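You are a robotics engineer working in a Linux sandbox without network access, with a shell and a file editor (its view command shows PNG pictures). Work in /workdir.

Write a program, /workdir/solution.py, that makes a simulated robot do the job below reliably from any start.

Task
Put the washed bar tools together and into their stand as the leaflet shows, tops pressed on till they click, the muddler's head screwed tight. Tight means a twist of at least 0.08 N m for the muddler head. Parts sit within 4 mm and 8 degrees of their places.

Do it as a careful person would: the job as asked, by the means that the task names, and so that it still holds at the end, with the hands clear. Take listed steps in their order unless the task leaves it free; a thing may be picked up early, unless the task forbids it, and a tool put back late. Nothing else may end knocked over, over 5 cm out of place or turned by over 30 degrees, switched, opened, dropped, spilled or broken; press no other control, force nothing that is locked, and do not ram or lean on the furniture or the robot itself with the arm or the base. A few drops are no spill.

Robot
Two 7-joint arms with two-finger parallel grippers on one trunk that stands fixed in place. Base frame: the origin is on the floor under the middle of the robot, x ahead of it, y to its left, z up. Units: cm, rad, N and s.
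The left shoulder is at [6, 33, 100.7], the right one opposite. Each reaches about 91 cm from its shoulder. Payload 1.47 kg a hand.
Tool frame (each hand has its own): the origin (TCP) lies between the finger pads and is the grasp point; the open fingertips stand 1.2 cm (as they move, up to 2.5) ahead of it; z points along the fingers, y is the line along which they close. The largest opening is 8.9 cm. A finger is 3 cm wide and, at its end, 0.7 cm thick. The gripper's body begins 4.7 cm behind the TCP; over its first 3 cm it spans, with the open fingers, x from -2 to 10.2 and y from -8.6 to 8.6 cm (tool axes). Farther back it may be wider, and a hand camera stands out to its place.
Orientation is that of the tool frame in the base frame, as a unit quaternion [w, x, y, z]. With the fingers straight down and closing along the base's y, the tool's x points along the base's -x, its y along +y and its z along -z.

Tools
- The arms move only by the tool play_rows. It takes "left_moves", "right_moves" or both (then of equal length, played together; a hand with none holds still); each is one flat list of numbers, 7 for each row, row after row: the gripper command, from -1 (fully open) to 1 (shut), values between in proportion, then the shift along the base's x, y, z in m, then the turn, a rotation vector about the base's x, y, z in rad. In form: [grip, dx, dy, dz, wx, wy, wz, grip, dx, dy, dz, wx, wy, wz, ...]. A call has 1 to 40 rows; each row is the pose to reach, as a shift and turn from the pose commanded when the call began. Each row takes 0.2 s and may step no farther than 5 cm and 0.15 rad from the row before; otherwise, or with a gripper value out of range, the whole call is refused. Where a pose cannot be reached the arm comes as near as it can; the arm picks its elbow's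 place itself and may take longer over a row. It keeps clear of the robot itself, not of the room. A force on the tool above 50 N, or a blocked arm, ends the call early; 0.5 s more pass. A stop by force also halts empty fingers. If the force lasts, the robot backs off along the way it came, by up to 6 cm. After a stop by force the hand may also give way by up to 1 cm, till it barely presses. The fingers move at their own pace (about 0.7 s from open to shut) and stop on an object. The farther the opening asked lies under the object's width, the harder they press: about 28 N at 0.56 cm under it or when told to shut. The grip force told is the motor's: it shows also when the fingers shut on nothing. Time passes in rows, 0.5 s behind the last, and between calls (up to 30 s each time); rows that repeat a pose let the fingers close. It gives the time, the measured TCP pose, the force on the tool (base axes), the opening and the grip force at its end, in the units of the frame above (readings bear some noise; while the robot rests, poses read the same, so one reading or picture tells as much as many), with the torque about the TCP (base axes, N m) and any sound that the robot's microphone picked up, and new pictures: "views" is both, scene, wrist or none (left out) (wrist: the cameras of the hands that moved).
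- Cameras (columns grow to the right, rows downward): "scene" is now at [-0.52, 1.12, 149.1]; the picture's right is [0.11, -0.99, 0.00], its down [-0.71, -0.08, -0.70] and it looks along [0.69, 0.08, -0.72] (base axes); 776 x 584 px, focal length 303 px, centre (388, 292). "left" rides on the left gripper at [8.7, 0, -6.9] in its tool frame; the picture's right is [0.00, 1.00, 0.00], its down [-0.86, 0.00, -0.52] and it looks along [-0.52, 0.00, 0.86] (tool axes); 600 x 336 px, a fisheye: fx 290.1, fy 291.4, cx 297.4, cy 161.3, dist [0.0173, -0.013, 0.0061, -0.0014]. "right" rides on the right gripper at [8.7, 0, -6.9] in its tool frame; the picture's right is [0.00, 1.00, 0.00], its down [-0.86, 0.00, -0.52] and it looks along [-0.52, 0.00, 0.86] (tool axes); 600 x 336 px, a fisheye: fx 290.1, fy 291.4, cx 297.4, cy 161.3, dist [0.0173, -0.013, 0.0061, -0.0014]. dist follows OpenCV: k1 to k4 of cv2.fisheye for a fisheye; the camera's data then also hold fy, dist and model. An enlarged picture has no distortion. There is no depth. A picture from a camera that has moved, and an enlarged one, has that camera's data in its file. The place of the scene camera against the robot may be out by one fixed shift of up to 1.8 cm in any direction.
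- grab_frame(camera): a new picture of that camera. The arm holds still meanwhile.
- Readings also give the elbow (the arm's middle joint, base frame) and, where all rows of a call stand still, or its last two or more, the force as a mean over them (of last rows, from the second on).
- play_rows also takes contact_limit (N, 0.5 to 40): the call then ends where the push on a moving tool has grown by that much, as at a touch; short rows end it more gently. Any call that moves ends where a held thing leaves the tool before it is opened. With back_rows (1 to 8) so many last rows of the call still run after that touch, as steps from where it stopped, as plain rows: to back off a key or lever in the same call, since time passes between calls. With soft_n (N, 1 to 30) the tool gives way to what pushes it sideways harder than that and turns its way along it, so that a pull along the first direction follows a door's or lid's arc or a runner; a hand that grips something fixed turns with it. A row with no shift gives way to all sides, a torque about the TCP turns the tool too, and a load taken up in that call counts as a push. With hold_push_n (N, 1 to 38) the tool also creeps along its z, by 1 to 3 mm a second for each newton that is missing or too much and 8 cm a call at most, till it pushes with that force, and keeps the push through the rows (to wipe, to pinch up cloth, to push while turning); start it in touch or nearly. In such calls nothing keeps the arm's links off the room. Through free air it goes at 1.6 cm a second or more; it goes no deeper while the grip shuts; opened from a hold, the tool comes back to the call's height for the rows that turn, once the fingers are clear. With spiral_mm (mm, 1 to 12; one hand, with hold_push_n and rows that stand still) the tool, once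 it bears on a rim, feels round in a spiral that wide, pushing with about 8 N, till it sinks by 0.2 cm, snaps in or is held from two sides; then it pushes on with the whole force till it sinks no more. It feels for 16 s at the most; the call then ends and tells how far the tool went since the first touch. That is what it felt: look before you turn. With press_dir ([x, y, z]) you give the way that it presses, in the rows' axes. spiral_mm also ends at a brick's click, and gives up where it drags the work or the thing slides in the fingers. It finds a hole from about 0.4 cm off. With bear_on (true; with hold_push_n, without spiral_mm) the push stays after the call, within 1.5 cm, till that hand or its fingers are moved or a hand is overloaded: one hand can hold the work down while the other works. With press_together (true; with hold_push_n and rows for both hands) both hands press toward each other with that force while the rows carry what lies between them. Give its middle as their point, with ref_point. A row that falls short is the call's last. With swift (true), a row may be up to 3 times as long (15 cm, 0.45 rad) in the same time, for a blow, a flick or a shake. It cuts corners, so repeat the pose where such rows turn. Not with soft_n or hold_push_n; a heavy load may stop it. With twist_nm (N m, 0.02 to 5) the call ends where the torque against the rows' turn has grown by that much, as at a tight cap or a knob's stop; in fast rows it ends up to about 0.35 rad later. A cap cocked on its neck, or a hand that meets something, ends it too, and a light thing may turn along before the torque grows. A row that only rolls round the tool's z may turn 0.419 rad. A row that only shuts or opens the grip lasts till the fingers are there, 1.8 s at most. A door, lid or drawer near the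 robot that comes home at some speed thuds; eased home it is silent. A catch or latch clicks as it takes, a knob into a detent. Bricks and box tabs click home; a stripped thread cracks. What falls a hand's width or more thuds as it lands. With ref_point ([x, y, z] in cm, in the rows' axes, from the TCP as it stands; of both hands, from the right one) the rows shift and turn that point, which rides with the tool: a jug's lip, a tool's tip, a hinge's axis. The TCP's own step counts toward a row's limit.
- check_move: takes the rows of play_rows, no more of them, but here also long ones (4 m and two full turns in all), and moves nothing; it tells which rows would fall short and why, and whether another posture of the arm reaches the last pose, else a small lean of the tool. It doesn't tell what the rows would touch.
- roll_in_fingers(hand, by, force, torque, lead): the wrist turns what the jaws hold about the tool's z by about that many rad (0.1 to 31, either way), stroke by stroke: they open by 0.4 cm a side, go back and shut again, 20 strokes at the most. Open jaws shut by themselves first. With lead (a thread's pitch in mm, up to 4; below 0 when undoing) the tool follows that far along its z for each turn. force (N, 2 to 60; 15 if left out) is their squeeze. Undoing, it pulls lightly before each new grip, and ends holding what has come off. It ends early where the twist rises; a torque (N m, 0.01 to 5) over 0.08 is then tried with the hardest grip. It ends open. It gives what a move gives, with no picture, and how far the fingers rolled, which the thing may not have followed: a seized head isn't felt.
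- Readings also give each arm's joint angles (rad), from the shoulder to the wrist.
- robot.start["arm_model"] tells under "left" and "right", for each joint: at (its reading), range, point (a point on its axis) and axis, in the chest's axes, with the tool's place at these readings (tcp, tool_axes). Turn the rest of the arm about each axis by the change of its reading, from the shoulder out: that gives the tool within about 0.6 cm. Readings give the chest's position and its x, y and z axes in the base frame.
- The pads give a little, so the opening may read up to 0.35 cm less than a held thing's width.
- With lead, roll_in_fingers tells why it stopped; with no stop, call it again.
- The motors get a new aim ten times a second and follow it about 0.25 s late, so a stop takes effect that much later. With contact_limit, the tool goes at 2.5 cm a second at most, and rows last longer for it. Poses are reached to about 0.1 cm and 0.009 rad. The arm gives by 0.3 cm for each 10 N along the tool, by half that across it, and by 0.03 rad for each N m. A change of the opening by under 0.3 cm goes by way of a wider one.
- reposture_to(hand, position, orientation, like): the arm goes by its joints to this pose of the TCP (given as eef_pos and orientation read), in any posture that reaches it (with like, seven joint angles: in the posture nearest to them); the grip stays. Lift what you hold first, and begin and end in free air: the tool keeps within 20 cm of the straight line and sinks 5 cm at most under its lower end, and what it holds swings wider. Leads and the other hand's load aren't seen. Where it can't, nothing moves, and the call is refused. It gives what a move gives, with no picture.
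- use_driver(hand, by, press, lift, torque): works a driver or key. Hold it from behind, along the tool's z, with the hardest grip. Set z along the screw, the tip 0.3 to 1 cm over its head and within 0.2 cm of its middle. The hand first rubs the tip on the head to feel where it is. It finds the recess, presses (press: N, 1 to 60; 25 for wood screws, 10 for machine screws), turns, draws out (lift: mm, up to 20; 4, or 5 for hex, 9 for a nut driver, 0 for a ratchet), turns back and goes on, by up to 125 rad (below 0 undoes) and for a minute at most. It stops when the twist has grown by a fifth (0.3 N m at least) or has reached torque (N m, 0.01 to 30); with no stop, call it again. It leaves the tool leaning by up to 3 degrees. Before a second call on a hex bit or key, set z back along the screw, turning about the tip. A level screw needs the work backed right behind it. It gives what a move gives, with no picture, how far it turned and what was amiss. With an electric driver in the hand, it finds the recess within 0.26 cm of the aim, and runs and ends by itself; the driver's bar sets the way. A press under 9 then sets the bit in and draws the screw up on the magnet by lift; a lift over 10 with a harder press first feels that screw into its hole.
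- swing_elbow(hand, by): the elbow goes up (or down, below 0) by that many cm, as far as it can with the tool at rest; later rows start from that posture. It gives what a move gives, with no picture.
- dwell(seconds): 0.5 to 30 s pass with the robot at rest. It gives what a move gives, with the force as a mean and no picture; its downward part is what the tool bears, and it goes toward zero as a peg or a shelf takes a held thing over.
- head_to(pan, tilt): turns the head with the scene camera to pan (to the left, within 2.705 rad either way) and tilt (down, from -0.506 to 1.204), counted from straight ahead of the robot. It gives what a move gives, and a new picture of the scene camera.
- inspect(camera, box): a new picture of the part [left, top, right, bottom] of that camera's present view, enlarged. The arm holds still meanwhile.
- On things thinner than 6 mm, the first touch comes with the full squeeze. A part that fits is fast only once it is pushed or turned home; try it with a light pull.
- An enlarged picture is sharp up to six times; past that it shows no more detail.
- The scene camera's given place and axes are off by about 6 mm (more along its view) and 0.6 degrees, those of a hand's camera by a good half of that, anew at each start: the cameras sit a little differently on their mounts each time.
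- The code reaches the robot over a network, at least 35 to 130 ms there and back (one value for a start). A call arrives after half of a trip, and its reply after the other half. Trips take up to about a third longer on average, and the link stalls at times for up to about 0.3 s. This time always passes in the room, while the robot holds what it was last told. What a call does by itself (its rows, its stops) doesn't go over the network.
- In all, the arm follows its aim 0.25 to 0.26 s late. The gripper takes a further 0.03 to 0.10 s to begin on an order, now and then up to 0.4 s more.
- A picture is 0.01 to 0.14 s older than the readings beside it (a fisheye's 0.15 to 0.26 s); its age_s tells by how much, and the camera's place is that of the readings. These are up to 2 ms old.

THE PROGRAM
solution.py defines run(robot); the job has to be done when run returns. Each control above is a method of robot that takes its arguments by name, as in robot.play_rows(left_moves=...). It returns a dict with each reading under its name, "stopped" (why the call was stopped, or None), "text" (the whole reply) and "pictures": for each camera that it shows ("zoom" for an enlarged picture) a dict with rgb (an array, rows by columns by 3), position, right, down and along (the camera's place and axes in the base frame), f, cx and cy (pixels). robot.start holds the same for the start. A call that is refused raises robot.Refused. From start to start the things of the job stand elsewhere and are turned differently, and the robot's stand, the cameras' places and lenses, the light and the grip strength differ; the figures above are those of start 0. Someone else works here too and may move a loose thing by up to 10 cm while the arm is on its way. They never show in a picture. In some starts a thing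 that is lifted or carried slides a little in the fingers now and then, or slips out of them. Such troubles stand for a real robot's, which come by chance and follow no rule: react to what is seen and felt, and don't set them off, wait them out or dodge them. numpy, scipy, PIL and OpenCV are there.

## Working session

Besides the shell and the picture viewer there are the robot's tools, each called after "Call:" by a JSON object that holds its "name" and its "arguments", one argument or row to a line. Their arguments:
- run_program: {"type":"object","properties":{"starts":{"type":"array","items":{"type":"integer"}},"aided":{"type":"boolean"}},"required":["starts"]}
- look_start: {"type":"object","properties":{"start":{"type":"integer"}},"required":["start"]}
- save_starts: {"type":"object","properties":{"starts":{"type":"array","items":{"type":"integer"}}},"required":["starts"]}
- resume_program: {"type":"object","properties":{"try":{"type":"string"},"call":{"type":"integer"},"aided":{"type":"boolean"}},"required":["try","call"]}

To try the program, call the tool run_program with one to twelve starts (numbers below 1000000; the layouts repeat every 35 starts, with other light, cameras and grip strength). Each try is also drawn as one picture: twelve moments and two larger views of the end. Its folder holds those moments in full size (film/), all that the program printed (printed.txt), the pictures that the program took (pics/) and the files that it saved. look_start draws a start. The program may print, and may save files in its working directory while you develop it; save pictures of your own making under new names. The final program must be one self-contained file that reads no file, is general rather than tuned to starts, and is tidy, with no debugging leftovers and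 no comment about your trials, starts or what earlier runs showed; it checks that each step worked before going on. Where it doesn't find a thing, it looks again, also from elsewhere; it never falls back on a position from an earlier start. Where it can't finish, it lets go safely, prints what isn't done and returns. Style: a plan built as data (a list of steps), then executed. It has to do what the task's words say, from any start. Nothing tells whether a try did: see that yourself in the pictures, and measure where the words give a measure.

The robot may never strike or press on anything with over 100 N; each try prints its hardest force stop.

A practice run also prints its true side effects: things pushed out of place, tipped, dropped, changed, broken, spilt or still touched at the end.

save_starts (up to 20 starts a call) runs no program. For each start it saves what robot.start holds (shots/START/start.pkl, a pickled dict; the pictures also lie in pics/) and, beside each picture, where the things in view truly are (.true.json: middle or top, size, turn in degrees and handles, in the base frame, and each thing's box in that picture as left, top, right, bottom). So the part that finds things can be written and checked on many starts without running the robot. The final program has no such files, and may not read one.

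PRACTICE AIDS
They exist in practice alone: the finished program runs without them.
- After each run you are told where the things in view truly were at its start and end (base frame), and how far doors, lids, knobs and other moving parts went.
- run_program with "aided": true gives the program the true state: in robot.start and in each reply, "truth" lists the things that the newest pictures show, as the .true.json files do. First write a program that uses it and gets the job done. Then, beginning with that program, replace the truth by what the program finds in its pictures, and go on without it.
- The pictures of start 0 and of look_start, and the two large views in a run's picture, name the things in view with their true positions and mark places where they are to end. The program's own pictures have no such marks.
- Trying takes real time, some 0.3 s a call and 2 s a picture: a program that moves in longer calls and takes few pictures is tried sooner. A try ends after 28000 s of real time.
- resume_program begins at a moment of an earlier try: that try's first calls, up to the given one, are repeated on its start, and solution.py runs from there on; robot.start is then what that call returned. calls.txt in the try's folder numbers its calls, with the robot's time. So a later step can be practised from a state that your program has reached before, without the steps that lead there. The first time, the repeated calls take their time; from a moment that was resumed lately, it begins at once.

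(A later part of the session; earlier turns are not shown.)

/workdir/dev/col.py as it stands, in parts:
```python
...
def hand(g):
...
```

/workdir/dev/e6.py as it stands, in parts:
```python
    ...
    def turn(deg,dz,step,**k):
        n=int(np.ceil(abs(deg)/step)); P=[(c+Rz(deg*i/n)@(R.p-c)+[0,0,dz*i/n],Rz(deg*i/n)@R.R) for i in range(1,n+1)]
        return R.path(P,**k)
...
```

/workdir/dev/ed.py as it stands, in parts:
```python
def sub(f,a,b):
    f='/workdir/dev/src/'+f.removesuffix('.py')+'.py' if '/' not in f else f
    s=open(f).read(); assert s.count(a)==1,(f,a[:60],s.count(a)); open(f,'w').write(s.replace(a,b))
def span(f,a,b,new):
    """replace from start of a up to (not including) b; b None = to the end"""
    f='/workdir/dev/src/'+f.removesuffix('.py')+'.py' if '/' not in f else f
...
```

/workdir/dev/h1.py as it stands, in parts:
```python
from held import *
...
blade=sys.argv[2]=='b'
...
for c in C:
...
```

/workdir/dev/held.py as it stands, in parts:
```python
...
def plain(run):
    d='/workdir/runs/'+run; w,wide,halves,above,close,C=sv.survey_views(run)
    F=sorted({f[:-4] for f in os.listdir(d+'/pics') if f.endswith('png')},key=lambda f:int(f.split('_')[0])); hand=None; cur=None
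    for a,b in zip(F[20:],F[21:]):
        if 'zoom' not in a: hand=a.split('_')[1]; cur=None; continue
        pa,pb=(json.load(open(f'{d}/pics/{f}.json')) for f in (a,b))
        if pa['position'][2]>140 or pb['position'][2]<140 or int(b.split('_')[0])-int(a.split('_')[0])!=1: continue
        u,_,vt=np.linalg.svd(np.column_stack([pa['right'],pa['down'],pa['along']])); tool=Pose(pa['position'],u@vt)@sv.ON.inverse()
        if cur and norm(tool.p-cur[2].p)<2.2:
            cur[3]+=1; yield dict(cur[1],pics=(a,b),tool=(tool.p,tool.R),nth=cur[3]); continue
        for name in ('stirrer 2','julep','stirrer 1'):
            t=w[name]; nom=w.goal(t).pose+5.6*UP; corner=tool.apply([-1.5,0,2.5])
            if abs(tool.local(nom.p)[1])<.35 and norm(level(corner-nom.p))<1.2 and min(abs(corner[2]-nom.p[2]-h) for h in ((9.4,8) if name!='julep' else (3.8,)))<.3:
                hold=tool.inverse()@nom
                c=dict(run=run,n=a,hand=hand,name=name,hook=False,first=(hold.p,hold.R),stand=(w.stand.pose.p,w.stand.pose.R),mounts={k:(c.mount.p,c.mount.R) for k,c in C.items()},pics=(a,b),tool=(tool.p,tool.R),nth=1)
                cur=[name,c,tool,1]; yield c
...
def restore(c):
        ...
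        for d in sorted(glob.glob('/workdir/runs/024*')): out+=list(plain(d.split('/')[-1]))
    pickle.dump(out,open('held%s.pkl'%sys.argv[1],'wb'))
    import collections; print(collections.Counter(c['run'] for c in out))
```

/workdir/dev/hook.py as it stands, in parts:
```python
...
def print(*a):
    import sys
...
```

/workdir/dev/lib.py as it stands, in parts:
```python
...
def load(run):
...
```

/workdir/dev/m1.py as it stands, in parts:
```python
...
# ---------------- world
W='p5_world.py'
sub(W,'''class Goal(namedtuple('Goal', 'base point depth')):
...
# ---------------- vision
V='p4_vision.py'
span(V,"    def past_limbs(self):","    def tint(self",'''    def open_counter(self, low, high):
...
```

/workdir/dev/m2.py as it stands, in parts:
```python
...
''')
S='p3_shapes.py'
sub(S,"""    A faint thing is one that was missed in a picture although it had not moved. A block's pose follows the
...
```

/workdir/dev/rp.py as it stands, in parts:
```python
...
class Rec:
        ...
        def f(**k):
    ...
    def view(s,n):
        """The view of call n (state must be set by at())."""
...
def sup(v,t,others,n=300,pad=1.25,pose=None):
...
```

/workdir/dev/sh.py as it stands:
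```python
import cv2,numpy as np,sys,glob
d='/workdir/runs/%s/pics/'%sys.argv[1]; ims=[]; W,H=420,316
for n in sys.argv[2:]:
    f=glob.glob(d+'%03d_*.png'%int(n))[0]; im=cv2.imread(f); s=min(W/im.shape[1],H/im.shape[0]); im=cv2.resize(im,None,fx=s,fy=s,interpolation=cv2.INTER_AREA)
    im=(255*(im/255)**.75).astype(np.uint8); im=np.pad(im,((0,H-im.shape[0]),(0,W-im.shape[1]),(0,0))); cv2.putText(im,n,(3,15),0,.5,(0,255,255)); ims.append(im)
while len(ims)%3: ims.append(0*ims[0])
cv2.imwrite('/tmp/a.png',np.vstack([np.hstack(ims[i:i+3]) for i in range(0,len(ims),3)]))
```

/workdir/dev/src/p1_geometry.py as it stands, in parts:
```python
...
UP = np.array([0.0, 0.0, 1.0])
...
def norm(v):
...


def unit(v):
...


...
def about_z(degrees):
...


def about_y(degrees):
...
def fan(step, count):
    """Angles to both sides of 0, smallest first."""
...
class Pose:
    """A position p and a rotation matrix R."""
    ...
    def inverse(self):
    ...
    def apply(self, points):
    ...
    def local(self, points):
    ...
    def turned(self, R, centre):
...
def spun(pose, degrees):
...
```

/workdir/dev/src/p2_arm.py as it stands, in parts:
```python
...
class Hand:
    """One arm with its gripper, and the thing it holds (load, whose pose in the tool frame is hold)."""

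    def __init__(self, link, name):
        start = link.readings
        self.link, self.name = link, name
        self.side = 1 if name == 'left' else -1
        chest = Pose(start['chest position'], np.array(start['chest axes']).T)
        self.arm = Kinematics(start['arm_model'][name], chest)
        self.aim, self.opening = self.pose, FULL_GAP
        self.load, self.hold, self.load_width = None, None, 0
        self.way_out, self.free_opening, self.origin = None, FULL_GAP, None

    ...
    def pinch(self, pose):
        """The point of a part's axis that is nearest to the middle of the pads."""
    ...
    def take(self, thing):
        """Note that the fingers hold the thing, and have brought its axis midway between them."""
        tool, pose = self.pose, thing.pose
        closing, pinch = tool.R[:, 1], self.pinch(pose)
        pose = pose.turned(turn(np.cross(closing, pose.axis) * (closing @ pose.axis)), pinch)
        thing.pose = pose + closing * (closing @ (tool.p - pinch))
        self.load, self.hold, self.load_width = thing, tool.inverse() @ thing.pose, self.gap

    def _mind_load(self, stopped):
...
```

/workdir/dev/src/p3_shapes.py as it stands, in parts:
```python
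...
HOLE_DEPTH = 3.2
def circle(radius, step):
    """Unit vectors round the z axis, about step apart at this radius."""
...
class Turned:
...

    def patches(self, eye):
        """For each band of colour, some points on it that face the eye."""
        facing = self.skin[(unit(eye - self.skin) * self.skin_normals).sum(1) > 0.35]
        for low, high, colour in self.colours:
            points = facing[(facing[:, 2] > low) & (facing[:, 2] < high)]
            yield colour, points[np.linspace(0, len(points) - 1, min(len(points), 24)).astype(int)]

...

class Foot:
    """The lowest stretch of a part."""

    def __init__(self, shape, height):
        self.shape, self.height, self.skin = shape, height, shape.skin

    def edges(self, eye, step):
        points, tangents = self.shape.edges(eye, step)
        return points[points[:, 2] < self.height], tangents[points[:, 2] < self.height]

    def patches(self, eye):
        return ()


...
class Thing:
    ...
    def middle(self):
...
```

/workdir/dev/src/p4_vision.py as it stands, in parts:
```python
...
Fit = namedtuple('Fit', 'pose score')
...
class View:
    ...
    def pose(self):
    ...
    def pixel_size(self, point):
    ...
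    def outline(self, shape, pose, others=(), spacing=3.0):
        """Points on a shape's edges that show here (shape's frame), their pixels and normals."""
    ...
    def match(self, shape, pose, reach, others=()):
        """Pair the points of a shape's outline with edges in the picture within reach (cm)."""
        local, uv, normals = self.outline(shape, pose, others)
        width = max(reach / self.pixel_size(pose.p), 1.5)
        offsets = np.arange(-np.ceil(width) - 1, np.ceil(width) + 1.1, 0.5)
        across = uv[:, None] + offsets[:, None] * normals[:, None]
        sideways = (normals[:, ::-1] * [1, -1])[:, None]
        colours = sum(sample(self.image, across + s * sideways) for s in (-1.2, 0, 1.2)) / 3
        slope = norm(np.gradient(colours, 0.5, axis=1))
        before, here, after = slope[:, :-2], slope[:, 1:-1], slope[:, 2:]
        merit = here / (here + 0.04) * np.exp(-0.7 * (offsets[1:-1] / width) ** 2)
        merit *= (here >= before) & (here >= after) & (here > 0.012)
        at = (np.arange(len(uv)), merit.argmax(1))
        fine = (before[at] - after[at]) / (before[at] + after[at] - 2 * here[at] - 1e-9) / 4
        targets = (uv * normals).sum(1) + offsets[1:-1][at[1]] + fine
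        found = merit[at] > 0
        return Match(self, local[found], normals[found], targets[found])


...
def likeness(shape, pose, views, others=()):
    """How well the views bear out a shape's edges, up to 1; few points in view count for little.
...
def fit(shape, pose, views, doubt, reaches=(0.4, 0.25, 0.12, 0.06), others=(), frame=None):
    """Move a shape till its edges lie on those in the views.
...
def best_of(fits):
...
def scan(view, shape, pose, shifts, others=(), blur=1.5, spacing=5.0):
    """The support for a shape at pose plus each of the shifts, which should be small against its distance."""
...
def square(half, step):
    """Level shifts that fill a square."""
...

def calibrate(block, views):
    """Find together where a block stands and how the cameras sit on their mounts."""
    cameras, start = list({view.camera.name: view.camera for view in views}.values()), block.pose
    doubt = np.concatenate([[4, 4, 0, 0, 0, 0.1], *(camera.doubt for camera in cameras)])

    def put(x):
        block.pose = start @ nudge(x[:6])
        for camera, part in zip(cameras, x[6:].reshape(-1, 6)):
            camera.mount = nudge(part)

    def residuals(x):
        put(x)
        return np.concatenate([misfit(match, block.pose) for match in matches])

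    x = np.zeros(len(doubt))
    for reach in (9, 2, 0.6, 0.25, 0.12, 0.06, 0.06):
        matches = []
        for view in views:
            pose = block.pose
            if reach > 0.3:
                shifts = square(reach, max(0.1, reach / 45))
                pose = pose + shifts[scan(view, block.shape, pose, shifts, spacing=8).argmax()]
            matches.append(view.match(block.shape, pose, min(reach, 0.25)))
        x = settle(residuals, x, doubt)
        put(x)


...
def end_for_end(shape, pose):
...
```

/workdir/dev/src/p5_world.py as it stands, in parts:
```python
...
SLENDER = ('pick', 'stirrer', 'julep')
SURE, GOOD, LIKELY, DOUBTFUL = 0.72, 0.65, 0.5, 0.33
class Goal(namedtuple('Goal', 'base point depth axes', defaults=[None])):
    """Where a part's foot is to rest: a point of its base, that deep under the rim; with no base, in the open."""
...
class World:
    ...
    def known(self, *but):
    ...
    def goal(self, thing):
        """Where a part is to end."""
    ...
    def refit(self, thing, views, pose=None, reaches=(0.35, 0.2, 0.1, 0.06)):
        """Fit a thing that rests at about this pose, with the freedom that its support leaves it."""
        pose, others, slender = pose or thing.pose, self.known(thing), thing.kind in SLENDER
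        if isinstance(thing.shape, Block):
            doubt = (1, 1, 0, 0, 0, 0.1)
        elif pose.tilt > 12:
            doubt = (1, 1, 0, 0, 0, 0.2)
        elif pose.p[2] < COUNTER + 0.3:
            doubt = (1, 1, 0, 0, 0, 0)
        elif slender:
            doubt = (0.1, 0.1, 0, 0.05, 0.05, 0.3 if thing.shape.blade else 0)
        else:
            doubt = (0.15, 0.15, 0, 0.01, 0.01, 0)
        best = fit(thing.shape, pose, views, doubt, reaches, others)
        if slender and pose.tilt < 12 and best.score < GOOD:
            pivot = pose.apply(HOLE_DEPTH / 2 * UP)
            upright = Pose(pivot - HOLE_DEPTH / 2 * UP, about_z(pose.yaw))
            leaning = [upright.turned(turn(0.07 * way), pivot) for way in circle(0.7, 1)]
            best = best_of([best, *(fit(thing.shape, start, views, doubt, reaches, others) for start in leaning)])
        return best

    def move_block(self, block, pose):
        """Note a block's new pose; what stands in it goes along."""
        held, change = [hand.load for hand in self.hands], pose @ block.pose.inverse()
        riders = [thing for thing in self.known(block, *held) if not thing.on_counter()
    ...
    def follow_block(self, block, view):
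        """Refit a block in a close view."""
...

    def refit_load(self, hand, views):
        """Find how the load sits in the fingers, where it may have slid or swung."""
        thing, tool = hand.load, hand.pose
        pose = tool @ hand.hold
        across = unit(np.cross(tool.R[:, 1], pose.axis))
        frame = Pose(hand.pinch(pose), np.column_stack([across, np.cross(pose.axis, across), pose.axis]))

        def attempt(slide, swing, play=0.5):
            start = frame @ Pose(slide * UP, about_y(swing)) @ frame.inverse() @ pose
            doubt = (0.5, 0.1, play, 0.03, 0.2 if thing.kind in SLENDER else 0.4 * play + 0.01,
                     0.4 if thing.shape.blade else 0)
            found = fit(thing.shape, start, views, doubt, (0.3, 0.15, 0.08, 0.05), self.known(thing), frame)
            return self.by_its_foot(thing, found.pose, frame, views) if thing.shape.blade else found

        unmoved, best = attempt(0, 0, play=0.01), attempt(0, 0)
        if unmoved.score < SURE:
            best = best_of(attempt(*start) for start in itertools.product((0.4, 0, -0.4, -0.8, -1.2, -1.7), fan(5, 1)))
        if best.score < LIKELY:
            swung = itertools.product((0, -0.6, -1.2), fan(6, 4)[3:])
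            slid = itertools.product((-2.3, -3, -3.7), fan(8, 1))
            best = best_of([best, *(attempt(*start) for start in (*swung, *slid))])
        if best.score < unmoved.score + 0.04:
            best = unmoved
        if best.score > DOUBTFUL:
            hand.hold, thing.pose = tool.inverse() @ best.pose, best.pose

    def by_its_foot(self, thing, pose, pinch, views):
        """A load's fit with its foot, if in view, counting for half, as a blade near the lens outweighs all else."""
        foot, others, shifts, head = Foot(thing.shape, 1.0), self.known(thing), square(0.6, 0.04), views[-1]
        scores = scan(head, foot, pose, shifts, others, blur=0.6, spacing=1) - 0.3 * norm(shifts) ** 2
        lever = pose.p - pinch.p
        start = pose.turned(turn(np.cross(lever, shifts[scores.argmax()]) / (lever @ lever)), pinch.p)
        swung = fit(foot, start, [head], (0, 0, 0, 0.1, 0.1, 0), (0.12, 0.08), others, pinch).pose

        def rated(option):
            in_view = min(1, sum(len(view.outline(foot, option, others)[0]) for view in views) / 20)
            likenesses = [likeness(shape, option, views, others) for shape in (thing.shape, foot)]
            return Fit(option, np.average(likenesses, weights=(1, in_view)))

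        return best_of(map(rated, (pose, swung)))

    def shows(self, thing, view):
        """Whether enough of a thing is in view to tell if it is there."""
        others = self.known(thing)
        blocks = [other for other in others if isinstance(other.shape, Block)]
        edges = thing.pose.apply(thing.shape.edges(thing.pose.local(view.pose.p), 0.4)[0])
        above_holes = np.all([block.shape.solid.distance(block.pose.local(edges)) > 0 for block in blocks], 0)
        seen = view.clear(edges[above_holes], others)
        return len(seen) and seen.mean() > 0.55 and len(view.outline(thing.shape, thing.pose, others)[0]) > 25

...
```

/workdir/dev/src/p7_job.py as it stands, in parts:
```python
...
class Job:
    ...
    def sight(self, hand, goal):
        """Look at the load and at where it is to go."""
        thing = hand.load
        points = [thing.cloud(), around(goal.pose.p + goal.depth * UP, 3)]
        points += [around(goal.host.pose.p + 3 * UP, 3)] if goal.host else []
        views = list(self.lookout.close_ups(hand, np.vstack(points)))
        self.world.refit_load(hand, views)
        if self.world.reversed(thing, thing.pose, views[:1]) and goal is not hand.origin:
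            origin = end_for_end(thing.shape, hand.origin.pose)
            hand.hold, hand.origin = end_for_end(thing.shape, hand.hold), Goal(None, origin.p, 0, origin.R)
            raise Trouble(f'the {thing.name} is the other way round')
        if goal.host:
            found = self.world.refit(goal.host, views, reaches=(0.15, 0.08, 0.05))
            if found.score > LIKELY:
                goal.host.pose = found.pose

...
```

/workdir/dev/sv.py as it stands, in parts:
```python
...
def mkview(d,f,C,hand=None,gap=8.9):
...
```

View /tmp/a.png

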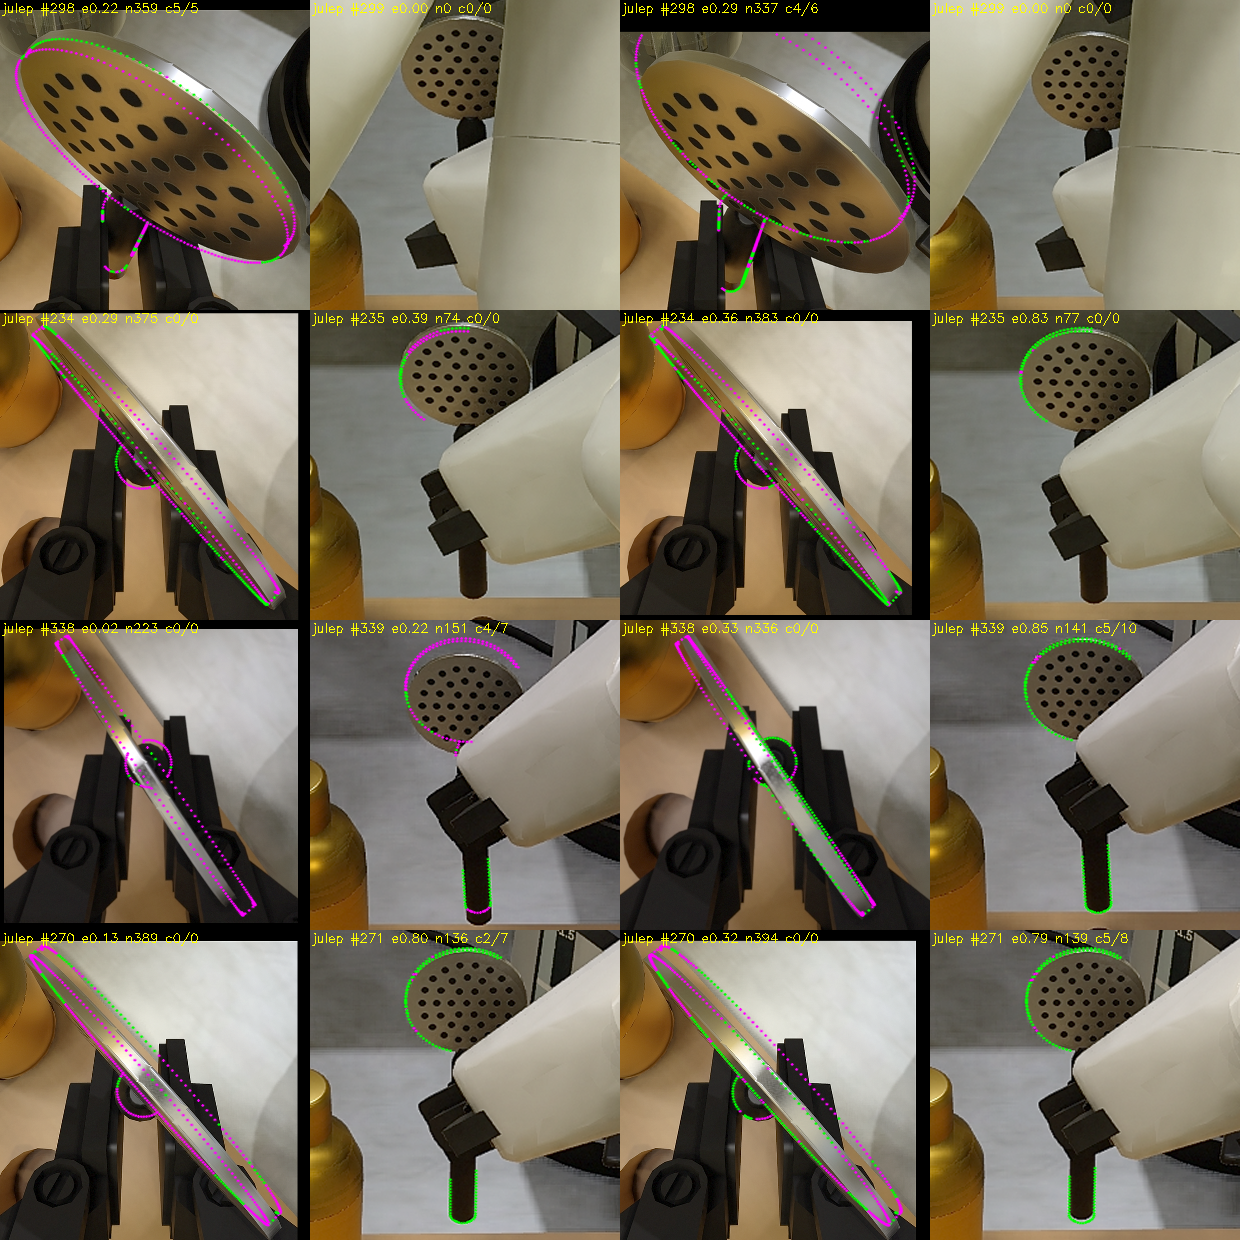

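```bash
cd /workdir/dev; export OMP_NUM_THREADS=1; (python3 h1.py 0 n > /tmp/h0.txt & python3 h1.py 1 n > /tmp/h1.txt; wait); cat /tmp/h0.txt /tmp/h1.txt | sed 's/_start/_/' > /tmp/hn_old.txt
cat > _e.py <<'E'
from ed import *
sub('p4_vision.py','''        width = max(reach / self.pixel_size(pose.p), 1.5)
        offsets = np.arange(-np.ceil(width) - 1, np.ceil(width) + 1.1, 0.5)
''','''        widths = np.maximum(reach / self.pixel_size(pose.apply(local)), 1.5)[:, None]
        widest = np.ceil(widths.max(initial=1))
        offsets = np.arange(-widest - 1, widest + 1.1, 0.5)
''')
sub('p4_vision.py','''np.exp(-0.7 * (offsets[1:-1] / width) ** 2)
        merit *= (here >= before) & (here >= after) & (here > 0.012)
''','''np.exp(-0.7 * (offsets[1:-1] / widths) ** 2)
        merit *= (here >= before) & (here >= after) & (here > 0.012) & (np.abs(offsets[1:-1]) < np.ceil(widths) + 1)
''')
E
cat ed.py; python3 _e.py;  (python3 h1.py 0 b > /tmp/h0.txt & python3 h1.py 1 b > /tmp/h1.txt; wait); cat /tmp/h0.txt /tmp/h1.txt | sed 's/_start/_/' > /tmp/hb_new.txt
cat > hs.py <<'E'
import re,sys,numpy as np
def rd(f):
    out=[]
    for l in open(f):
        m=re.search(r'foot\[(.*?)\] top\[(.*?)\] spin +(\S+) like (\S+) (\S+) -> (\S+) (\S+)',l); T=re.search(r'T\[(.*?)\]',l)
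        out.append((l.rstrip(),np.array(m[1].split(),float),np.array(m[2].split(),float),float(m[3]),np.array([m[6],m[7]],float),T and np.array(T[1].split(),float)))
    return out
A,B=rd(sys.argv[1]),rd(sys.argv[2]); thr=float(sys.argv[3]) if len(sys.argv)>3 else .5
for X in (A,B): print('like',np.mean([x[4] for x in X],0).round(3),'foot rms',np.sqrt(np.mean([x[1]**2 for x in X],0)).round(3),'T rms',np.sqrt(np.mean([x[5]**2 for x in X if x[5] is not None and abs(x[5]).max()<3],0)).round(3))
for a,b in zip(A,B):
    if b[4][0]<thr or abs(b[1]).max()>.2+.1*(thr<.4) or abs(b[3])>3.5 and thr>.4 or abs(a[1]-b[1]).max()>.15: print(b[0][:140],'| was',a[1],a[4])
E
python3 hs.py /tmp/hb_old.txt /tmp/hb_new.txt
```

```text
def sub(f,a,b):
    f='/workdir/dev/src/'+f.removesuffix('.py')+'.py' if '/' not in f else f
    s=open(f).read(); assert s.count(a)==1,(f,a[:60],s.count(a)); open(f,'w').write(s.replace(a,b))
def span(f,a,b,new):
    """replace from start of a up to (not including) b; b None = to the end"""
    f='/workdir/dev/src/'+f.removesuffix('.py')+'.py' if '/' not in f else f
    s=open(f).read(); assert s.count(a)==1,(f,a[:60],s.count(a)); i=s.index(a); j=s.index(b,i) if b else len(s); open(f,'w').write(s[:i]+new+s[j:])
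like [0.64  0.821] foot rms [0.117 0.065 0.125] T rms [0.06  0.054 0.036]
like [0.718 0.823] foot rms [0.078 0.052 0.102] T rms [0.063 0.06  0.035]
021_50 316  julep     1 r foot[ 0.02 -0.03 -0.54] top[-0.01 -0.03 -0.54] spin    3 like 0.27 0.29 -> 0.83 0.84 T[ 0.02 -0.01  0.02]   0 2s | was [ 0.05  0.03 -0.58] [0.59 0.84]
022_20 259_ stirrer 1 1 r foot[-0.07  0.01  0.00] top[ 0.00  0.00 -0.00] spin   -5 like 0.49 0.96 -> 0.68 0.95  0s | was [-0.08  0.01  0.  ] [0.68 0.95]
022_20 259_ stirrer 1 2 r foot[-0.07  0.01  0.00] top[ 0.00  0.00 -0.00] spin   -5 like 0.48 0.94 -> 0.69 0.93  0s | was [-0.07  0.01  0.  ] [0.68 0.93]
022_21 275_ julep     1 r foot[ 0.02 -0.04  0.04] top[ 0.02  0.12  0.04] spin    0 like 0.14 0.73 -> 0.81 0.72  1s | was [-0.09  0.14  0.  ] [0.33 0.73]
022_23 199_ stirrer 2 1 l foot[-0.23 -0.04  0.00] top[-0.10 -0.05  0.00] spin   -1 like 0.21 0.90 -> 0.59 0.94  0s | was [-0.19 -0.08  0.  ] [0.2  0.93]
024_30 222_ julep     1 r foot[-0.10  0.01  0.00] top[-0.01  0.11  0.00] spin   -0 like 0.16 0.73 -> 0.80 0.85  0s | was [-0.07  0.09  0.16] [0.7  0.71]
024_30 222_ julep     2 r foot[-0.18  0.20  0.28] top[-0.03  0.01  0.28] spin    1 like 0.29 0.39 -> 0.39 0.82  1s | was [-0.03 -0.06  0.28] [0.36 0.83]
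024_30 222_ julep     3 r foot[-0.04  0.08  0.29] top[-0.08  0.04  0.29] spin   -2 like 0.23 0.44 -> 0.85 0.82  0s | was [0.14 0.08 0.32] [0.31 0.83]
024_30 298_ julep     1 l foot[-0.03  0.08  0.15] top[-0.02  0.09  0.15] spin   -0 like 0.22 0.00 -> 0.74 0.00  1s | was [ 0.35 -0.07  0.4 ] [0.29 0.  ]
024_30 298_ julep     2 l foot[-0.03  0.08  0.15] top[-0.02  0.09  0.15] spin   -0 like 0.22 0.00 -> 0.70 0.00  1s | was [ 0.74 -0.1  -0.  ] [0.35 0.  ]
024_30 298_ julep     3 l foot[-0.04  0.08  0.15] top[-0.02  0.09  0.15] spin   -0 like 0.25 0.00 -> 0.70 0.00  1s | was [0.02 0.17 0.34] [0.41 0.  ]
024_30 298_ julep     4 l foot[-0.04  0.09  0.16] top[-0.02  0.08  0.16] spin   -0 like 0.23 0.00 -> 0.70 0.00  1s | was [-0.25  0.27  0.  ] [0.51 0.  ]
024_30 298_ julep     5 l foot[-0.03  0.16  0.28] top[-0.01  0.03  0.28] spin   -1 like 0.28 0.59 -> 0.52 0.58  1s | was [-0.02  0.08  0.36] [0.43 0.5 ]
024_31 270_ julep     1 r foot[-0.12  0.04  0.01] top[ 0.07 -0.05  0.00] spin    0 like 0.13 0.80 -> 0.66 0.82  0s | was [ 0.14 -0.23 -0.  ] [0.32 0.79]
024_32 311_ stirrer 1 1 r foot[-0.05  0.02  0.00] top[-0.04 -0.02  0.00] spin   -1 like 0.57 0.93 -> 0.46 0.93  0s | was [-0.08  0.    0.  ] [0.62 0.93]
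024_55 264_ stirrer 1 1 r foot[-0.07  0.00 -0.00] top[-0.19  0.00 -0.00] spin   -0 like 0.50 0.93 -> 0.37 0.94  0s | was [-0.08  0.   -0.01] [0.38 0.94]
024_60 338_ julep     1 r foot[ 0.07 -0.05 -0.58] top[ 0.05 -0.07 -0.58] spin   -2 like 0.02 0.22 -> 0.83 0.84  1s | was [ 0.06 -0.04 -0.66] [0.33 0.85]
024_64 220_ stirrer 2 1 r foot[-0.02  0.07 -0.14] top[-0.00  0.06 -0.14] spin   -0 like 0.41 0.81 -> 0.64 0.93  1s | was [-0.28  0.1  -0.39] [0.45 0.94]
```

```bash
cd /workdir/dev; export OMP_NUM_THREADS=1
cat > _e.py <<'E'
from ed import *
# --- every look at the load starts from the hold as it was taken
sub('p2_arm','''    """One arm with its gripper, and the thing it holds (load, whose pose in the tool frame is hold)."""''',
'''    """One arm with its gripper and its load, whose pose in the tool frame is hold, and was first_hold when taken."""''')
sub('p2_arm','''        self.load, self.hold, self.load_width = None, None, 0
''','''        self.load, self.hold, self.first_hold, self.load_width = None, None, None, 0
''')
sub('p2_arm','''        self.load, self.hold, self.load_width = thing, tool.inverse() @ thing.pose, self.gap
''','''        self.load, self.load_width = thing, self.gap
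        self.hold = self.first_hold = tool.inverse() @ thing.pose
''')
span('p5_world','    def refit_load(self','    def shows(self','''    def refit_load(self, hand, views):
        """Find how the load sits in the fingers, where it may have slid or swung since it was taken."""
        thing, tool = hand.load, hand.pose
        pose = tool @ hand.first_hold @ Pose(hand.first_hold.local(hand.hold.p)[2] * UP)
        across = unit(np.cross(tool.R[:, 1], pose.axis))
        frame = Pose(hand.pinch(pose), np.column_stack([across, np.cross(pose.axis, across), pose.axis]))

        def attempt(slide, swing, play=0.5):
            start = frame @ Pose(slide * UP, about_y(swing)) @ frame.inverse() @ pose
            doubt = (0.5, 0.1, play, 0.03, 0.2 if thing.kind in SLENDER else 0.4 * play + 0.01,
                     0.4 if thing.shape.blade else 0)
            found = fit(thing.shape, start, views, doubt, (0.3, 0.15, 0.08, 0.05), self.known(thing), frame)
            return self.by_its_foot(thing, found.pose, frame, views) if thing.shape.blade else found

        unmoved, best = attempt(0, 0, play=0.01), attempt(0, 0)
        if unmoved.score < SURE:
            best = best_of(attempt(*start) for start in itertools.product((0.4, 0, -0.4, -0.8, -1.2, -1.7), fan(5, 1)))
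        if best.score < LIKELY:
            swung = itertools.product((0, -0.6, -1.2), fan(6, 4)[3:])
            slid = itertools.product((-2.3, -3, -3.7), fan(8, 1))
            best = best_of([best, *(attempt(*start) for start in (*swung, *slid))])
        if best.score < unmoved.score + 0.04:
            best = unmoved
        if best.score > DOUBTFUL:
            hand.hold, thing.pose = tool.inverse() @ best.pose, best.pose

    def by_its_foot(self, thing, pose, pinch, views):
        """A load's fit with its foot, if in view, counting for half, as a blade near the lens outweighs all else."""
        foot, others, shifts, head = Foot(thing.shape, 1.0), self.known(thing), square(0.6, 0.04), views[-1]
        scores = scan(head, foot, pose, shifts, others, blur=0.6, spacing=1) - 0.3 * norm(shifts) ** 2
        lever = pose.p - pinch.p
        start = pose.turned(turn(np.cross(lever, shifts[scores.argmax()]) / (lever @ lever)), pinch.p)
        swung = fit(foot, start, [head], (0, 0, 0, 0.1, 0.1, 0), (0.12, 0.08), others, pinch).pose

        def rated(option):
            in_view = min(1, sum(len(view.outline(foot, option, others)[0]) for view in views) / 20)
            likenesses = [likeness(shape, option, views, others) for shape in (thing.shape, foot)]
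            return Fit(option, np.average(likenesses, weights=(1, in_view)))

        return best_of(map(rated, (pose, swung)))

''')
sub('p7_job','''            hand.hold, hand.origin = end_for_end(thing.shape, hand.hold), Goal(None, origin.p, 0, origin.R)
''','''            hand.hold = hand.first_hold = end_for_end(thing.shape, hand.hold)
            hand.origin = Goal(None, origin.p, 0, origin.R)
''')
E
python3 _e.py; (python3 h1.py 0 n > /tmp/h0.txt & python3 h1.py 1 n > /tmp/h1.txt; wait); cat /tmp/h0.txt /tmp/h1.txt | sed 's/_start/_/' > /tmp/hn_new.txt; python3 hs.py /tmp/hn_old.txt /tmp/hn_new.txt 0.3 | cut -c1-190; python3 sh.py 024_start60 358 369 370 381 382 386; cp /tmp/a.png /tmp/b.png; ls ../runs/024_start32/pics | grep png | sort -n | sed -n 44,60p | tr '\n' ' '; grep -h "confirm stirrer" ../runs/021*/trace.txt | awk 'NR%2==0' | cut -c1-150
```

```text
like [0.72 0.76] foot rms [0.094 0.066 0.129] T rms [0.071 0.064 0.112]
like [0.735 0.756] foot rms [0.091 0.066 0.122] T rms [0.071 0.069 0.11 ]
021_50 70   body      1 l foot[-0.08 -0.02 -0.67] top[ 0.22 -0.03 -0.67] spin    0 like 0.16 0.57 -> 0.81 0.90 T[ 0.15  0.00  0.04]   7 1s | was [-0.18 -0.11 -0.78] [0.7  0.91]
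021_50 727  small thimble 1 l foot[-0.10  0.05 -0.47] top[-0.19 -0.07 -0.48] spin    0 like 0.58 0.00 -> 0.84 0.00 T[ 0.10  0.12 -0.30] -40  | was [-0.09  0.04 -0.45] [0.84 0.  ]
021_71 438  head      1 l foot[ 0.26 -0.20 -0.00] top[ 0.07 -0.20 -0.01] spin    0 like 0.43 0.59 -> 0.82 0.54 T[ 0.13  0.14 -0.06]  55 1s | was [ 0.09 -0.07 -0.08] [0.6  0.76]
021_72 300  reamer    1 r foot[-0.01 -0.09  0.00] top[-0.10 -0.06  0.00] spin   -0 like 0.21 0.94 -> 0.29 0.94 T[ 0.08  0.09  0.03]  13 1s | was [-0.01 -0.09  0.  ] [0.26 0.96]
021_74 100  top       1 l foot[-0.03 -0.03  0.17] top[ 0.00 -0.04  0.17] spin    0 like 0.52 0.74 -> 0.69 0.79 T[ 0.01  0.04  0.14] -29 1s | was [-0.   -0.03  0.  ] [0.65 0.74]
021_74 200  reamer    1 r foot[-0.01  0.04  0.20] top[-0.18 -0.04  0.19] spin    0 like 0.28 0.65 -> 0.35 0.64 T[ 0.01  0.06  0.18] -10 1s | was [0.01 0.03 0.  ] [0.28 0.69]
021_74 392  pourer    1 r foot[-0.55 -0.02  0.06] top[-0.04 -0.05  0.03] spin    0 like 0.27 0.04 -> 0.67 0.55  1s | was [-0.54 -0.03  0.04] [0.69 0.55]
021_74 397  pourer    2 r foot[-0.54 -0.03  0.06] top[-0.00  0.02  0.02] spin   -0 like 0.29 0.06 -> 0.66 0.49  1s | was [-0.52 -0.02  0.03] [0.66 0.49]
021_76 68   body      1 l foot[-0.07 -0.07  0.06] top[-0.06 -0.04  0.06] spin    0 like 0.66 0.71 -> 0.94 0.87 T[ 0.03  0.05  0.10] -62 1s | was [-0.41 -0.09 -0.14] [0.8  0.75]
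021_78 364  bottle    1 l foot[ 0.09  0.01  0.01] top[ 0.06  0.04  0.01] spin    0 like 0.42 0.73 -> 0.75 0.63 T[-0.01 -0.04 -0.00]  55 1s | was [0.08 0.01 0.22] [0.66 0.8 ]
021_86 568  small thimble 1 l foot[-0.05 -0.04 -1.05] top[-0.09 -0.03 -1.05] spin    0 like 0.47 0.00 -> 0.96 0.00 T[-0.02 -0.00 -1.08]  -6  | was [-0.05 -0.04 -1.05] [0.96 0.  ]
171_zoom.png 176_right.png 179_zoom.png 181_right.png 191_zoom.png 192_zoom.png 202_zoom.png 203_zoom.png 207_zoom.png 208_zoom.png 212_right.png 215_zoom.png 216_zoom.png 218_right.png 227_zoom.png 228_zoom.png 238_zoom.png #188 t309 confirm stirrer 2 [62.20 -5.36 80.80] tilt 0.1 yaw -0 score 0.75 TRUE d[0.01 0.03 0.05] yaw 1.0 {'tilt': 0} stand [56.23  6.85] (2s)
#394 t733 confirm stirrer 1 [62.35 0.14 80.80] tilt 3.7 yaw 0 score 0.83 TRUE d[ 0.12  0.04 -0.07] yaw 0.0 {'tilt': 3} stand [56.25  6.84] (2s)
#221 t341 confirm stirrer 2 [67.19 -5.51 80.80] tilt 0.1 yaw 0 score 0.84 TRUE d[-0.09 -0.03  0.05] yaw 1.0 {'tilt': 0} stand [61.26  6.78] (2s)
#288 t462 confirm stirrer 1 [67.16 -0.08 80.80] tilt 0.0 yaw 0 score 0.85 TRUE d[-0.05  0.01  0.05] yaw 1.0 {'tilt': 0} stand [61.22  6.8 ] (2s)
#178 t302 confirm stirrer 2 [72.14 -5.37 80.80] tilt 0.4 yaw 2 score 0.84 TRUE d[0.1  0.03 0.05] yaw 2.0 {'tilt': 0} stand [66.31  6.82] (1s)
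#276 t451 confirm stirrer 1 [72.22 -0.02 80.80] tilt 0.4 yaw 0 score 0.85 TRUE d[ 0.07 -0.01  0.05] yaw 0.0 {'tilt': 0} stand [66.29  6.79] (2s)
#181 t300 confirm stirrer 2 [67.26 -15.35 80.80] tilt 0.3 yaw -3 score 0.85 TRUE d[-0.01 -0.08  0.05] yaw -3.0 {'tilt': 0} stand [61.26 -3.24] (2s)
#282 t454 confirm stirrer 1 [67.24 -10.05 80.80] tilt 0.1 yaw -2 score 0.73 TRUE d[ 0.05 -0.16  0.05] yaw -1.0 {'tilt': 0} stand [61.26 -3.27] (1s)
#178 t294 confirm stirrer 2 [77.17 -15.40 80.80] tilt 0.1 yaw -1 score 0.87 TRUE d[-0.12  0.01  0.05] yaw -1.0 {'tilt': 0} stand [71.2  -3.19] (2s)
#272 t448 confirm stirrer 1 [77.18 -10.05 80.80] tilt 0.2 yaw -0 score 0.82 TRUE d[-0.1  -0.03  0.05] yaw 0.0 {'tilt': 0} stand [71.18 -3.2 ] (2s)
#177 t311 confirm stirrer 2 [77.22 -5.49 80.80] tilt 0.1 yaw -2 score 0.83 TRUE d[0.03 0.02 0.05] yaw -2.0 {'tilt': 0} stand [71.23  6.81] (2s)
#243 t435 confirm stirrer 1 [77.21 -0.03 80.80] tilt 0.2 yaw -0 score 0.87 TRUE d[0.04 0.07 0.05] yaw 0.0 {'tilt': 0} stand [71.24  6.84] (2s)
#183 t302 confirm stirrer 2 [72.15 -10.40 80.80] tilt 0.0 yaw -1 score 0.84 TRUE d[ 0.05 -0.    0.05] yaw -1.0 {'tilt': 0} stand [66.22  1.8 ] (2s)
#247 t415 confirm stirrer 1 [72.20 -4.94 80.80] tilt 0.1 yaw -0 score 0.86 TRUE d[ 0.02 -0.04  0.05] yaw 0.0 {'tilt': 0} stand [66.24  1.78] (2s)
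#184 t308 confirm stirrer 2 [67.10 -10.40 80.80] tilt 0.2 yaw 1 score 0.85 TRUE d[-0.06  0.    0.05] yaw 1.0 {'tilt': 0} stand [61.16  1.76] (2s)
#245 t419 confirm stirrer 1 [67.10 -5.03 80.80] tilt 0.1 yaw -1 score 0.86 TRUE d[-0.1  -0.05  0.05] yaw -1.0 {'tilt': 0} stand [61.15  1.76] (2s)
#186 t314 confirm stirrer 2 [77.18 -5.33 80.80] tilt 0.2 yaw -1 score 0.79 TRUE d[ 0.01 -0.04  0.05] yaw -1.0 {'tilt': 0} stand [71.22  6.77] (2s)
#244 t431 confirm stirrer 1 [77.19 -0.04 80.80] tilt 0.4 yaw -0 score 0.84 TRUE d[0.04 0.01 0.05] yaw 0.0 {'tilt': 0} stand [71.24  6.77] (2s)
#193 t330 confirm stirrer 2 [67.16 -10.39 80.80] tilt 0.2 yaw -1 score 0.84 TRUE d[-0.12 -0.02  0.05] yaw -1.0 {'tilt': 0} stand [61.16  1.76] (2s)
#256 t448 confirm stirrer 1 [67.13 -4.94 80.80] tilt 0.3 yaw 0 score 0.84 TRUE d[-0.12  0.04  0.05] yaw 1.0 {'tilt': 0} stand [61.14  1.82] (2s)
```

View /tmp/b.png

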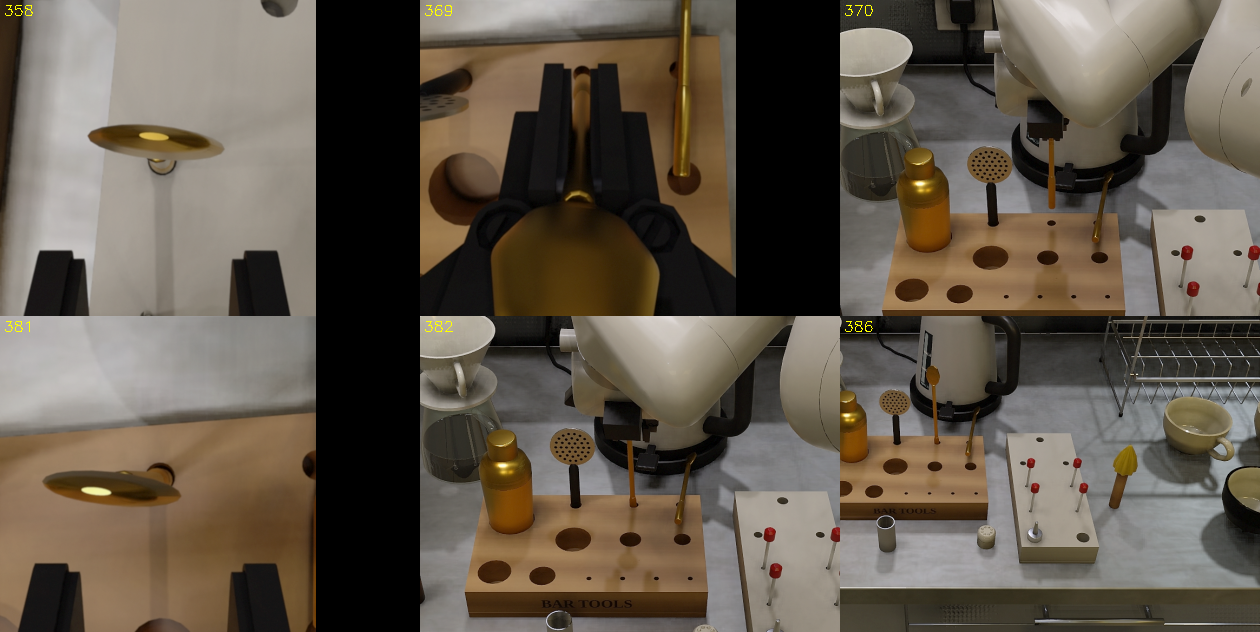

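```bash
cd /workdir/dev; export OMP_NUM_THREADS=1; cat > h3.py <<'E'
from held import *
C=[c for k in '01' for c in pickle.load(open('held%s.pkl'%k,'rb')) if not c['hook']]
last={}
for c in C: last[c['run'],c['n']]=c
ims=[]
for c in last.values():
    j,h,views=restore(c); w=j.world; t=h.load; h.load=None; d='/workdir/runs/'+c['run']
    F=sorted({f[:-4] for f in os.listdir(d+'/pics') if f.endswith('png')},key=lambda f:int(f.split('_')[0])); f=F[F.index(c['pics'][1])+1]
    v=sv.mkview(d,f,j.eyes.cameras,h.name,2.5)
    if v.camera.name=='scene': continue
    t.pose=w.goal(t).pose; w.follow_block(w.stand,v); r=w.refit(t,[v]); t.pose=r.pose
    off=t.middle-w.goal(t).pose.p
    if r.score<.72 or abs(r.pose.yaw)>2.5 or r.pose.tilt>1: print(c['run'],f,t.name,'score %.2f tilt %.1f yaw %.0f'%(r.score,r.pose.tilt,r.pose.yaw),off[:2].round(2),t.middle.round(1))
E
python3 h3.py
```

```text
022_start20 204_zoom stirrer 2 score 0.68 tilt 3.8 yaw 1 [0.24 0.39] [ 62.5 -10.1  90.1]
022_start20 277_zoom stirrer 1 score 0.79 tilt 3.9 yaw -0 [0.37 0.05] [62.6 -5.  90.1]
022_start28 302_zoom stirrer 1 score 0.83 tilt 4.3 yaw 1 [0.46 0.05] [ 72.6 -10.   90.1]
022_start29 213_zoom stirrer 2 score 0.76 tilt 3.2 yaw 1 [0.24 0.33] [77.5 -0.  90.1]
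024_start32 202_zoom stirrer 2 score 0.46 tilt 5.1 yaw -0 [-0.03  0.79] [67.2 -9.7 90.1]
024_start34 293_zoom stirrer 1 score 0.80 tilt 3.1 yaw 1 [ 0.33 -0.09] [ 72.5 -15.1  90.1]
024_start60 381_zoom stirrer 1 score 0.57 tilt 5.6 yaw 2 [-0.12  0.83] [77.1  0.8 90.1]
```

```bash
cd /workdir/dev; export OMP_NUM_THREADS=1
cat > _e.py <<'E'
from ed import *
sub('p5_world','''for start in leaning)])
        return best
''','''for start in leaning)])
        if thing.shape.blade and pose.tilt < 12 and DOUBTFUL < best.score < 0.8:
            twisted = [spun(best.pose, spin) for spin in fan(10, 3)]
            best = best_of([best, *(fit(thing.shape, start, views, doubt, reaches, others) for start in twisted)])
        return best
''')
E
python3 _e.py; python3 h3.py;  cat > h4.py <<'E'
from held import *
C=[c for k in '01' for c in pickle.load(open('held%s.pkl'%k,'rb')) if not c['hook']]
ims=[]
for run,n,f in (('024_start60','369','381_zoom'),('024_start32','191','202_zoom'),('022_start20','','204_zoom')):
    c=[c for c in C if c['run']==run and c['n'].startswith(n)][0]
    j,h,views=restore(c); w=j.world; t=h.load; h.load=None; d='/workdir/runs/'+c['run']
    v=sv.mkview(d,f,j.eyes.cameras,h.name,2.5)
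    t.pose=w.goal(t).pose; w.follow_block(w.stand,v); r=w.refit(t,[v]); t.pose=r.pose; print(t.pose.p-w.goal(t).pose.p,t.pose.tilt,t.pose.yaw)
    ims.append(sup(v,t,w.known(),420))
cv2.imwrite('/tmp/a.png',np.hstack(ims)[...,::-1])
E
python3 h4.py
```

```text
022_start20 204_zoom stirrer 2 score 0.78 tilt 4.1 yaw 1 [0.21 0.34] [ 62.4 -10.1  90.1]
022_start20 277_zoom stirrer 1 score 0.79 tilt 3.9 yaw -0 [0.37 0.05] [62.6 -5.  90.1]
022_start28 302_zoom stirrer 1 score 0.83 tilt 4.3 yaw 1 [0.46 0.05] [ 72.6 -10.   90.1]
022_start29 213_zoom stirrer 2 score 0.76 tilt 3.0 yaw 1 [0.26 0.31] [77.5 -0.  90.1]
024_start32 202_zoom stirrer 2 score 0.52 tilt 4.5 yaw -13 [-0.04  0.72] [67.1 -9.7 90.1]
024_start34 293_zoom stirrer 1 score 0.80 tilt 3.1 yaw 1 [ 0.33 -0.09] [ 72.5 -15.1  90.1]
024_start60 381_zoom stirrer 1 score 0.58 tilt 6.5 yaw 3 [-0.12  0.92] [77.1  0.9 90.1]
[ 0.019 -0.126  0.004] 6.505709152387056 3.2244280148429993
[ 0.002 -0.011  0.004] 4.518076960211183 -12.570814550823002
[-0.205 -0.182  0.004] 4.102804043516249 1.4947063091168502
```

View /tmp/a.png

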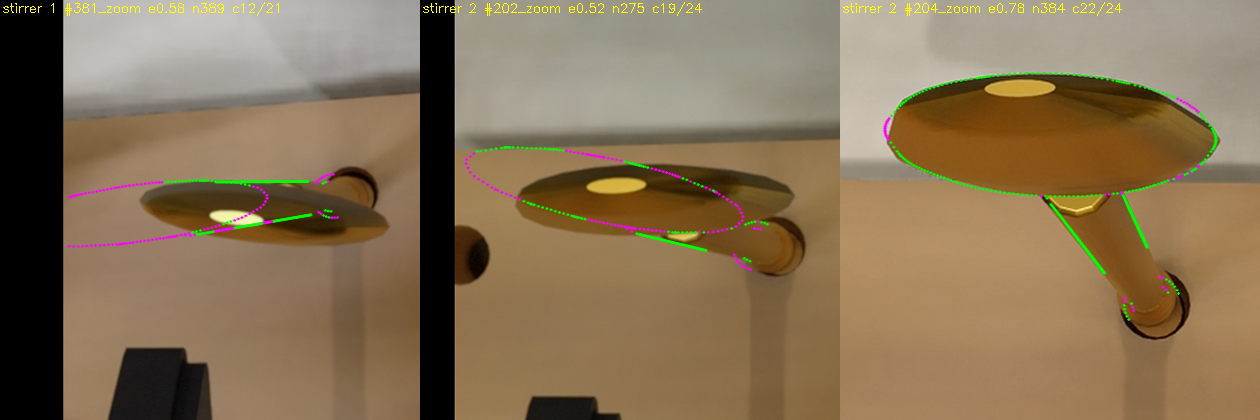

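```bash
cd /workdir/dev; export OMP_NUM_THREADS=1
cat > _e.py <<'E'
from ed import *
span('p3_shapes','class Foot:','    def patches(self, eye):\n        return ()\n\n\nclass Blade','''class Stretch:
    """A stretch of a part, given by the height of its middle and half its length."""

    def __init__(self, shape, height, half):
        self.shape, self.height, self.half, self.skin = shape, height, half, shape.skin

    def edges(self, eye, step):
        points, tangents = self.shape.edges(eye, step)
        within = np.abs(points[:, 2] - self.height) < self.half
        return points[within], tangents[within]

''')
sub('p5_world','Foot(thing.shape, 1.0)','Stretch(thing.shape, 0, 1)')
span('p5_world','        if slender and pose.tilt < 12 and best.score < GOOD:','        return best\n\n    def move_block','''        if slender and pose.tilt < 12 and best.score < SURE:
            starts = leanings(thing.shape, pose, views[0], others)
            best = best_of([best, *(fit(thing.shape, start, views, doubt, reaches[-2:], others) for start in starts)])
''')
sub('p4_vision','''def calibrate(block, views):''','''def leanings(shape, pose, view, others):
    """Ways for a slender part to lean in its hole: to all sides, and as its upper end shows in the view."""
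    pivot, end = pose.apply(HOLE_DEPTH / 2 * UP), Stretch(shape, 0.9 * shape.length, 0.1 * shape.length)
    upright, shifts = Pose(pivot - HOLE_DEPTH / 2 * UP, about_z(pose.yaw)), square(0.075 * shape.length, 0.05)
    poses = [upright.turned(turn(0.06 * way), pivot) for way in circle(0.7, 1)]
    for start in (spun(upright, spin) for spin in fan(8, 3 if shape.blade else 0)):
        shift = shifts[scan(view, end, start, shifts, others, blur=2, spacing=3).argmax()]
        poses.append(start.turned(turn(np.cross(UP, shift) / (end.height - HOLE_DEPTH / 2)), pivot))
    return poses


def calibrate(block, views):''')
E
python3 _e.py; time python3 h3.py; python3 h4.py
```

```text
022_start20 204_zoom stirrer 2 score 0.75 tilt 3.9 yaw 1 [0.23 0.34] [ 62.4 -10.1  90.1]
022_start20 277_zoom stirrer 1 score 0.69 tilt 3.5 yaw 1 [0.42 0.05] [62.6 -5.  90.1]
022_start28 302_zoom stirrer 1 score 0.61 tilt 4.3 yaw 0 [0.38 0.06] [ 72.5 -10.   90.1]
022_start29 213_zoom stirrer 2 score 0.76 tilt 3.1 yaw 1 [0.25 0.33] [77.5 -0.  90.1]
024_start32 202_zoom stirrer 2 score 0.82 tilt 3.6 yaw 1 [-0.12  0.48] [ 67.1 -10.   90.1]
024_start34 293_zoom stirrer 1 score 0.79 tilt 3.3 yaw 1 [ 0.3  -0.08] [ 72.4 -15.1  90.1]
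024_start60 381_zoom stirrer 1 score 0.88 tilt 2.9 yaw -11 [-0.16  0.33] [77.   0.4 90.1]
[ 0.028 -0.096  0.002] 2.8540155085314636 -11.161070108364257
[-0.045 -0.1    0.003] 3.606822538088447 0.9821683125596365
[-0.161 -0.165  0.003] 3.9415650296463145 1.2947436538740504
real	0m16.926s
user	0m16.480s
sys	0m0.431s
```

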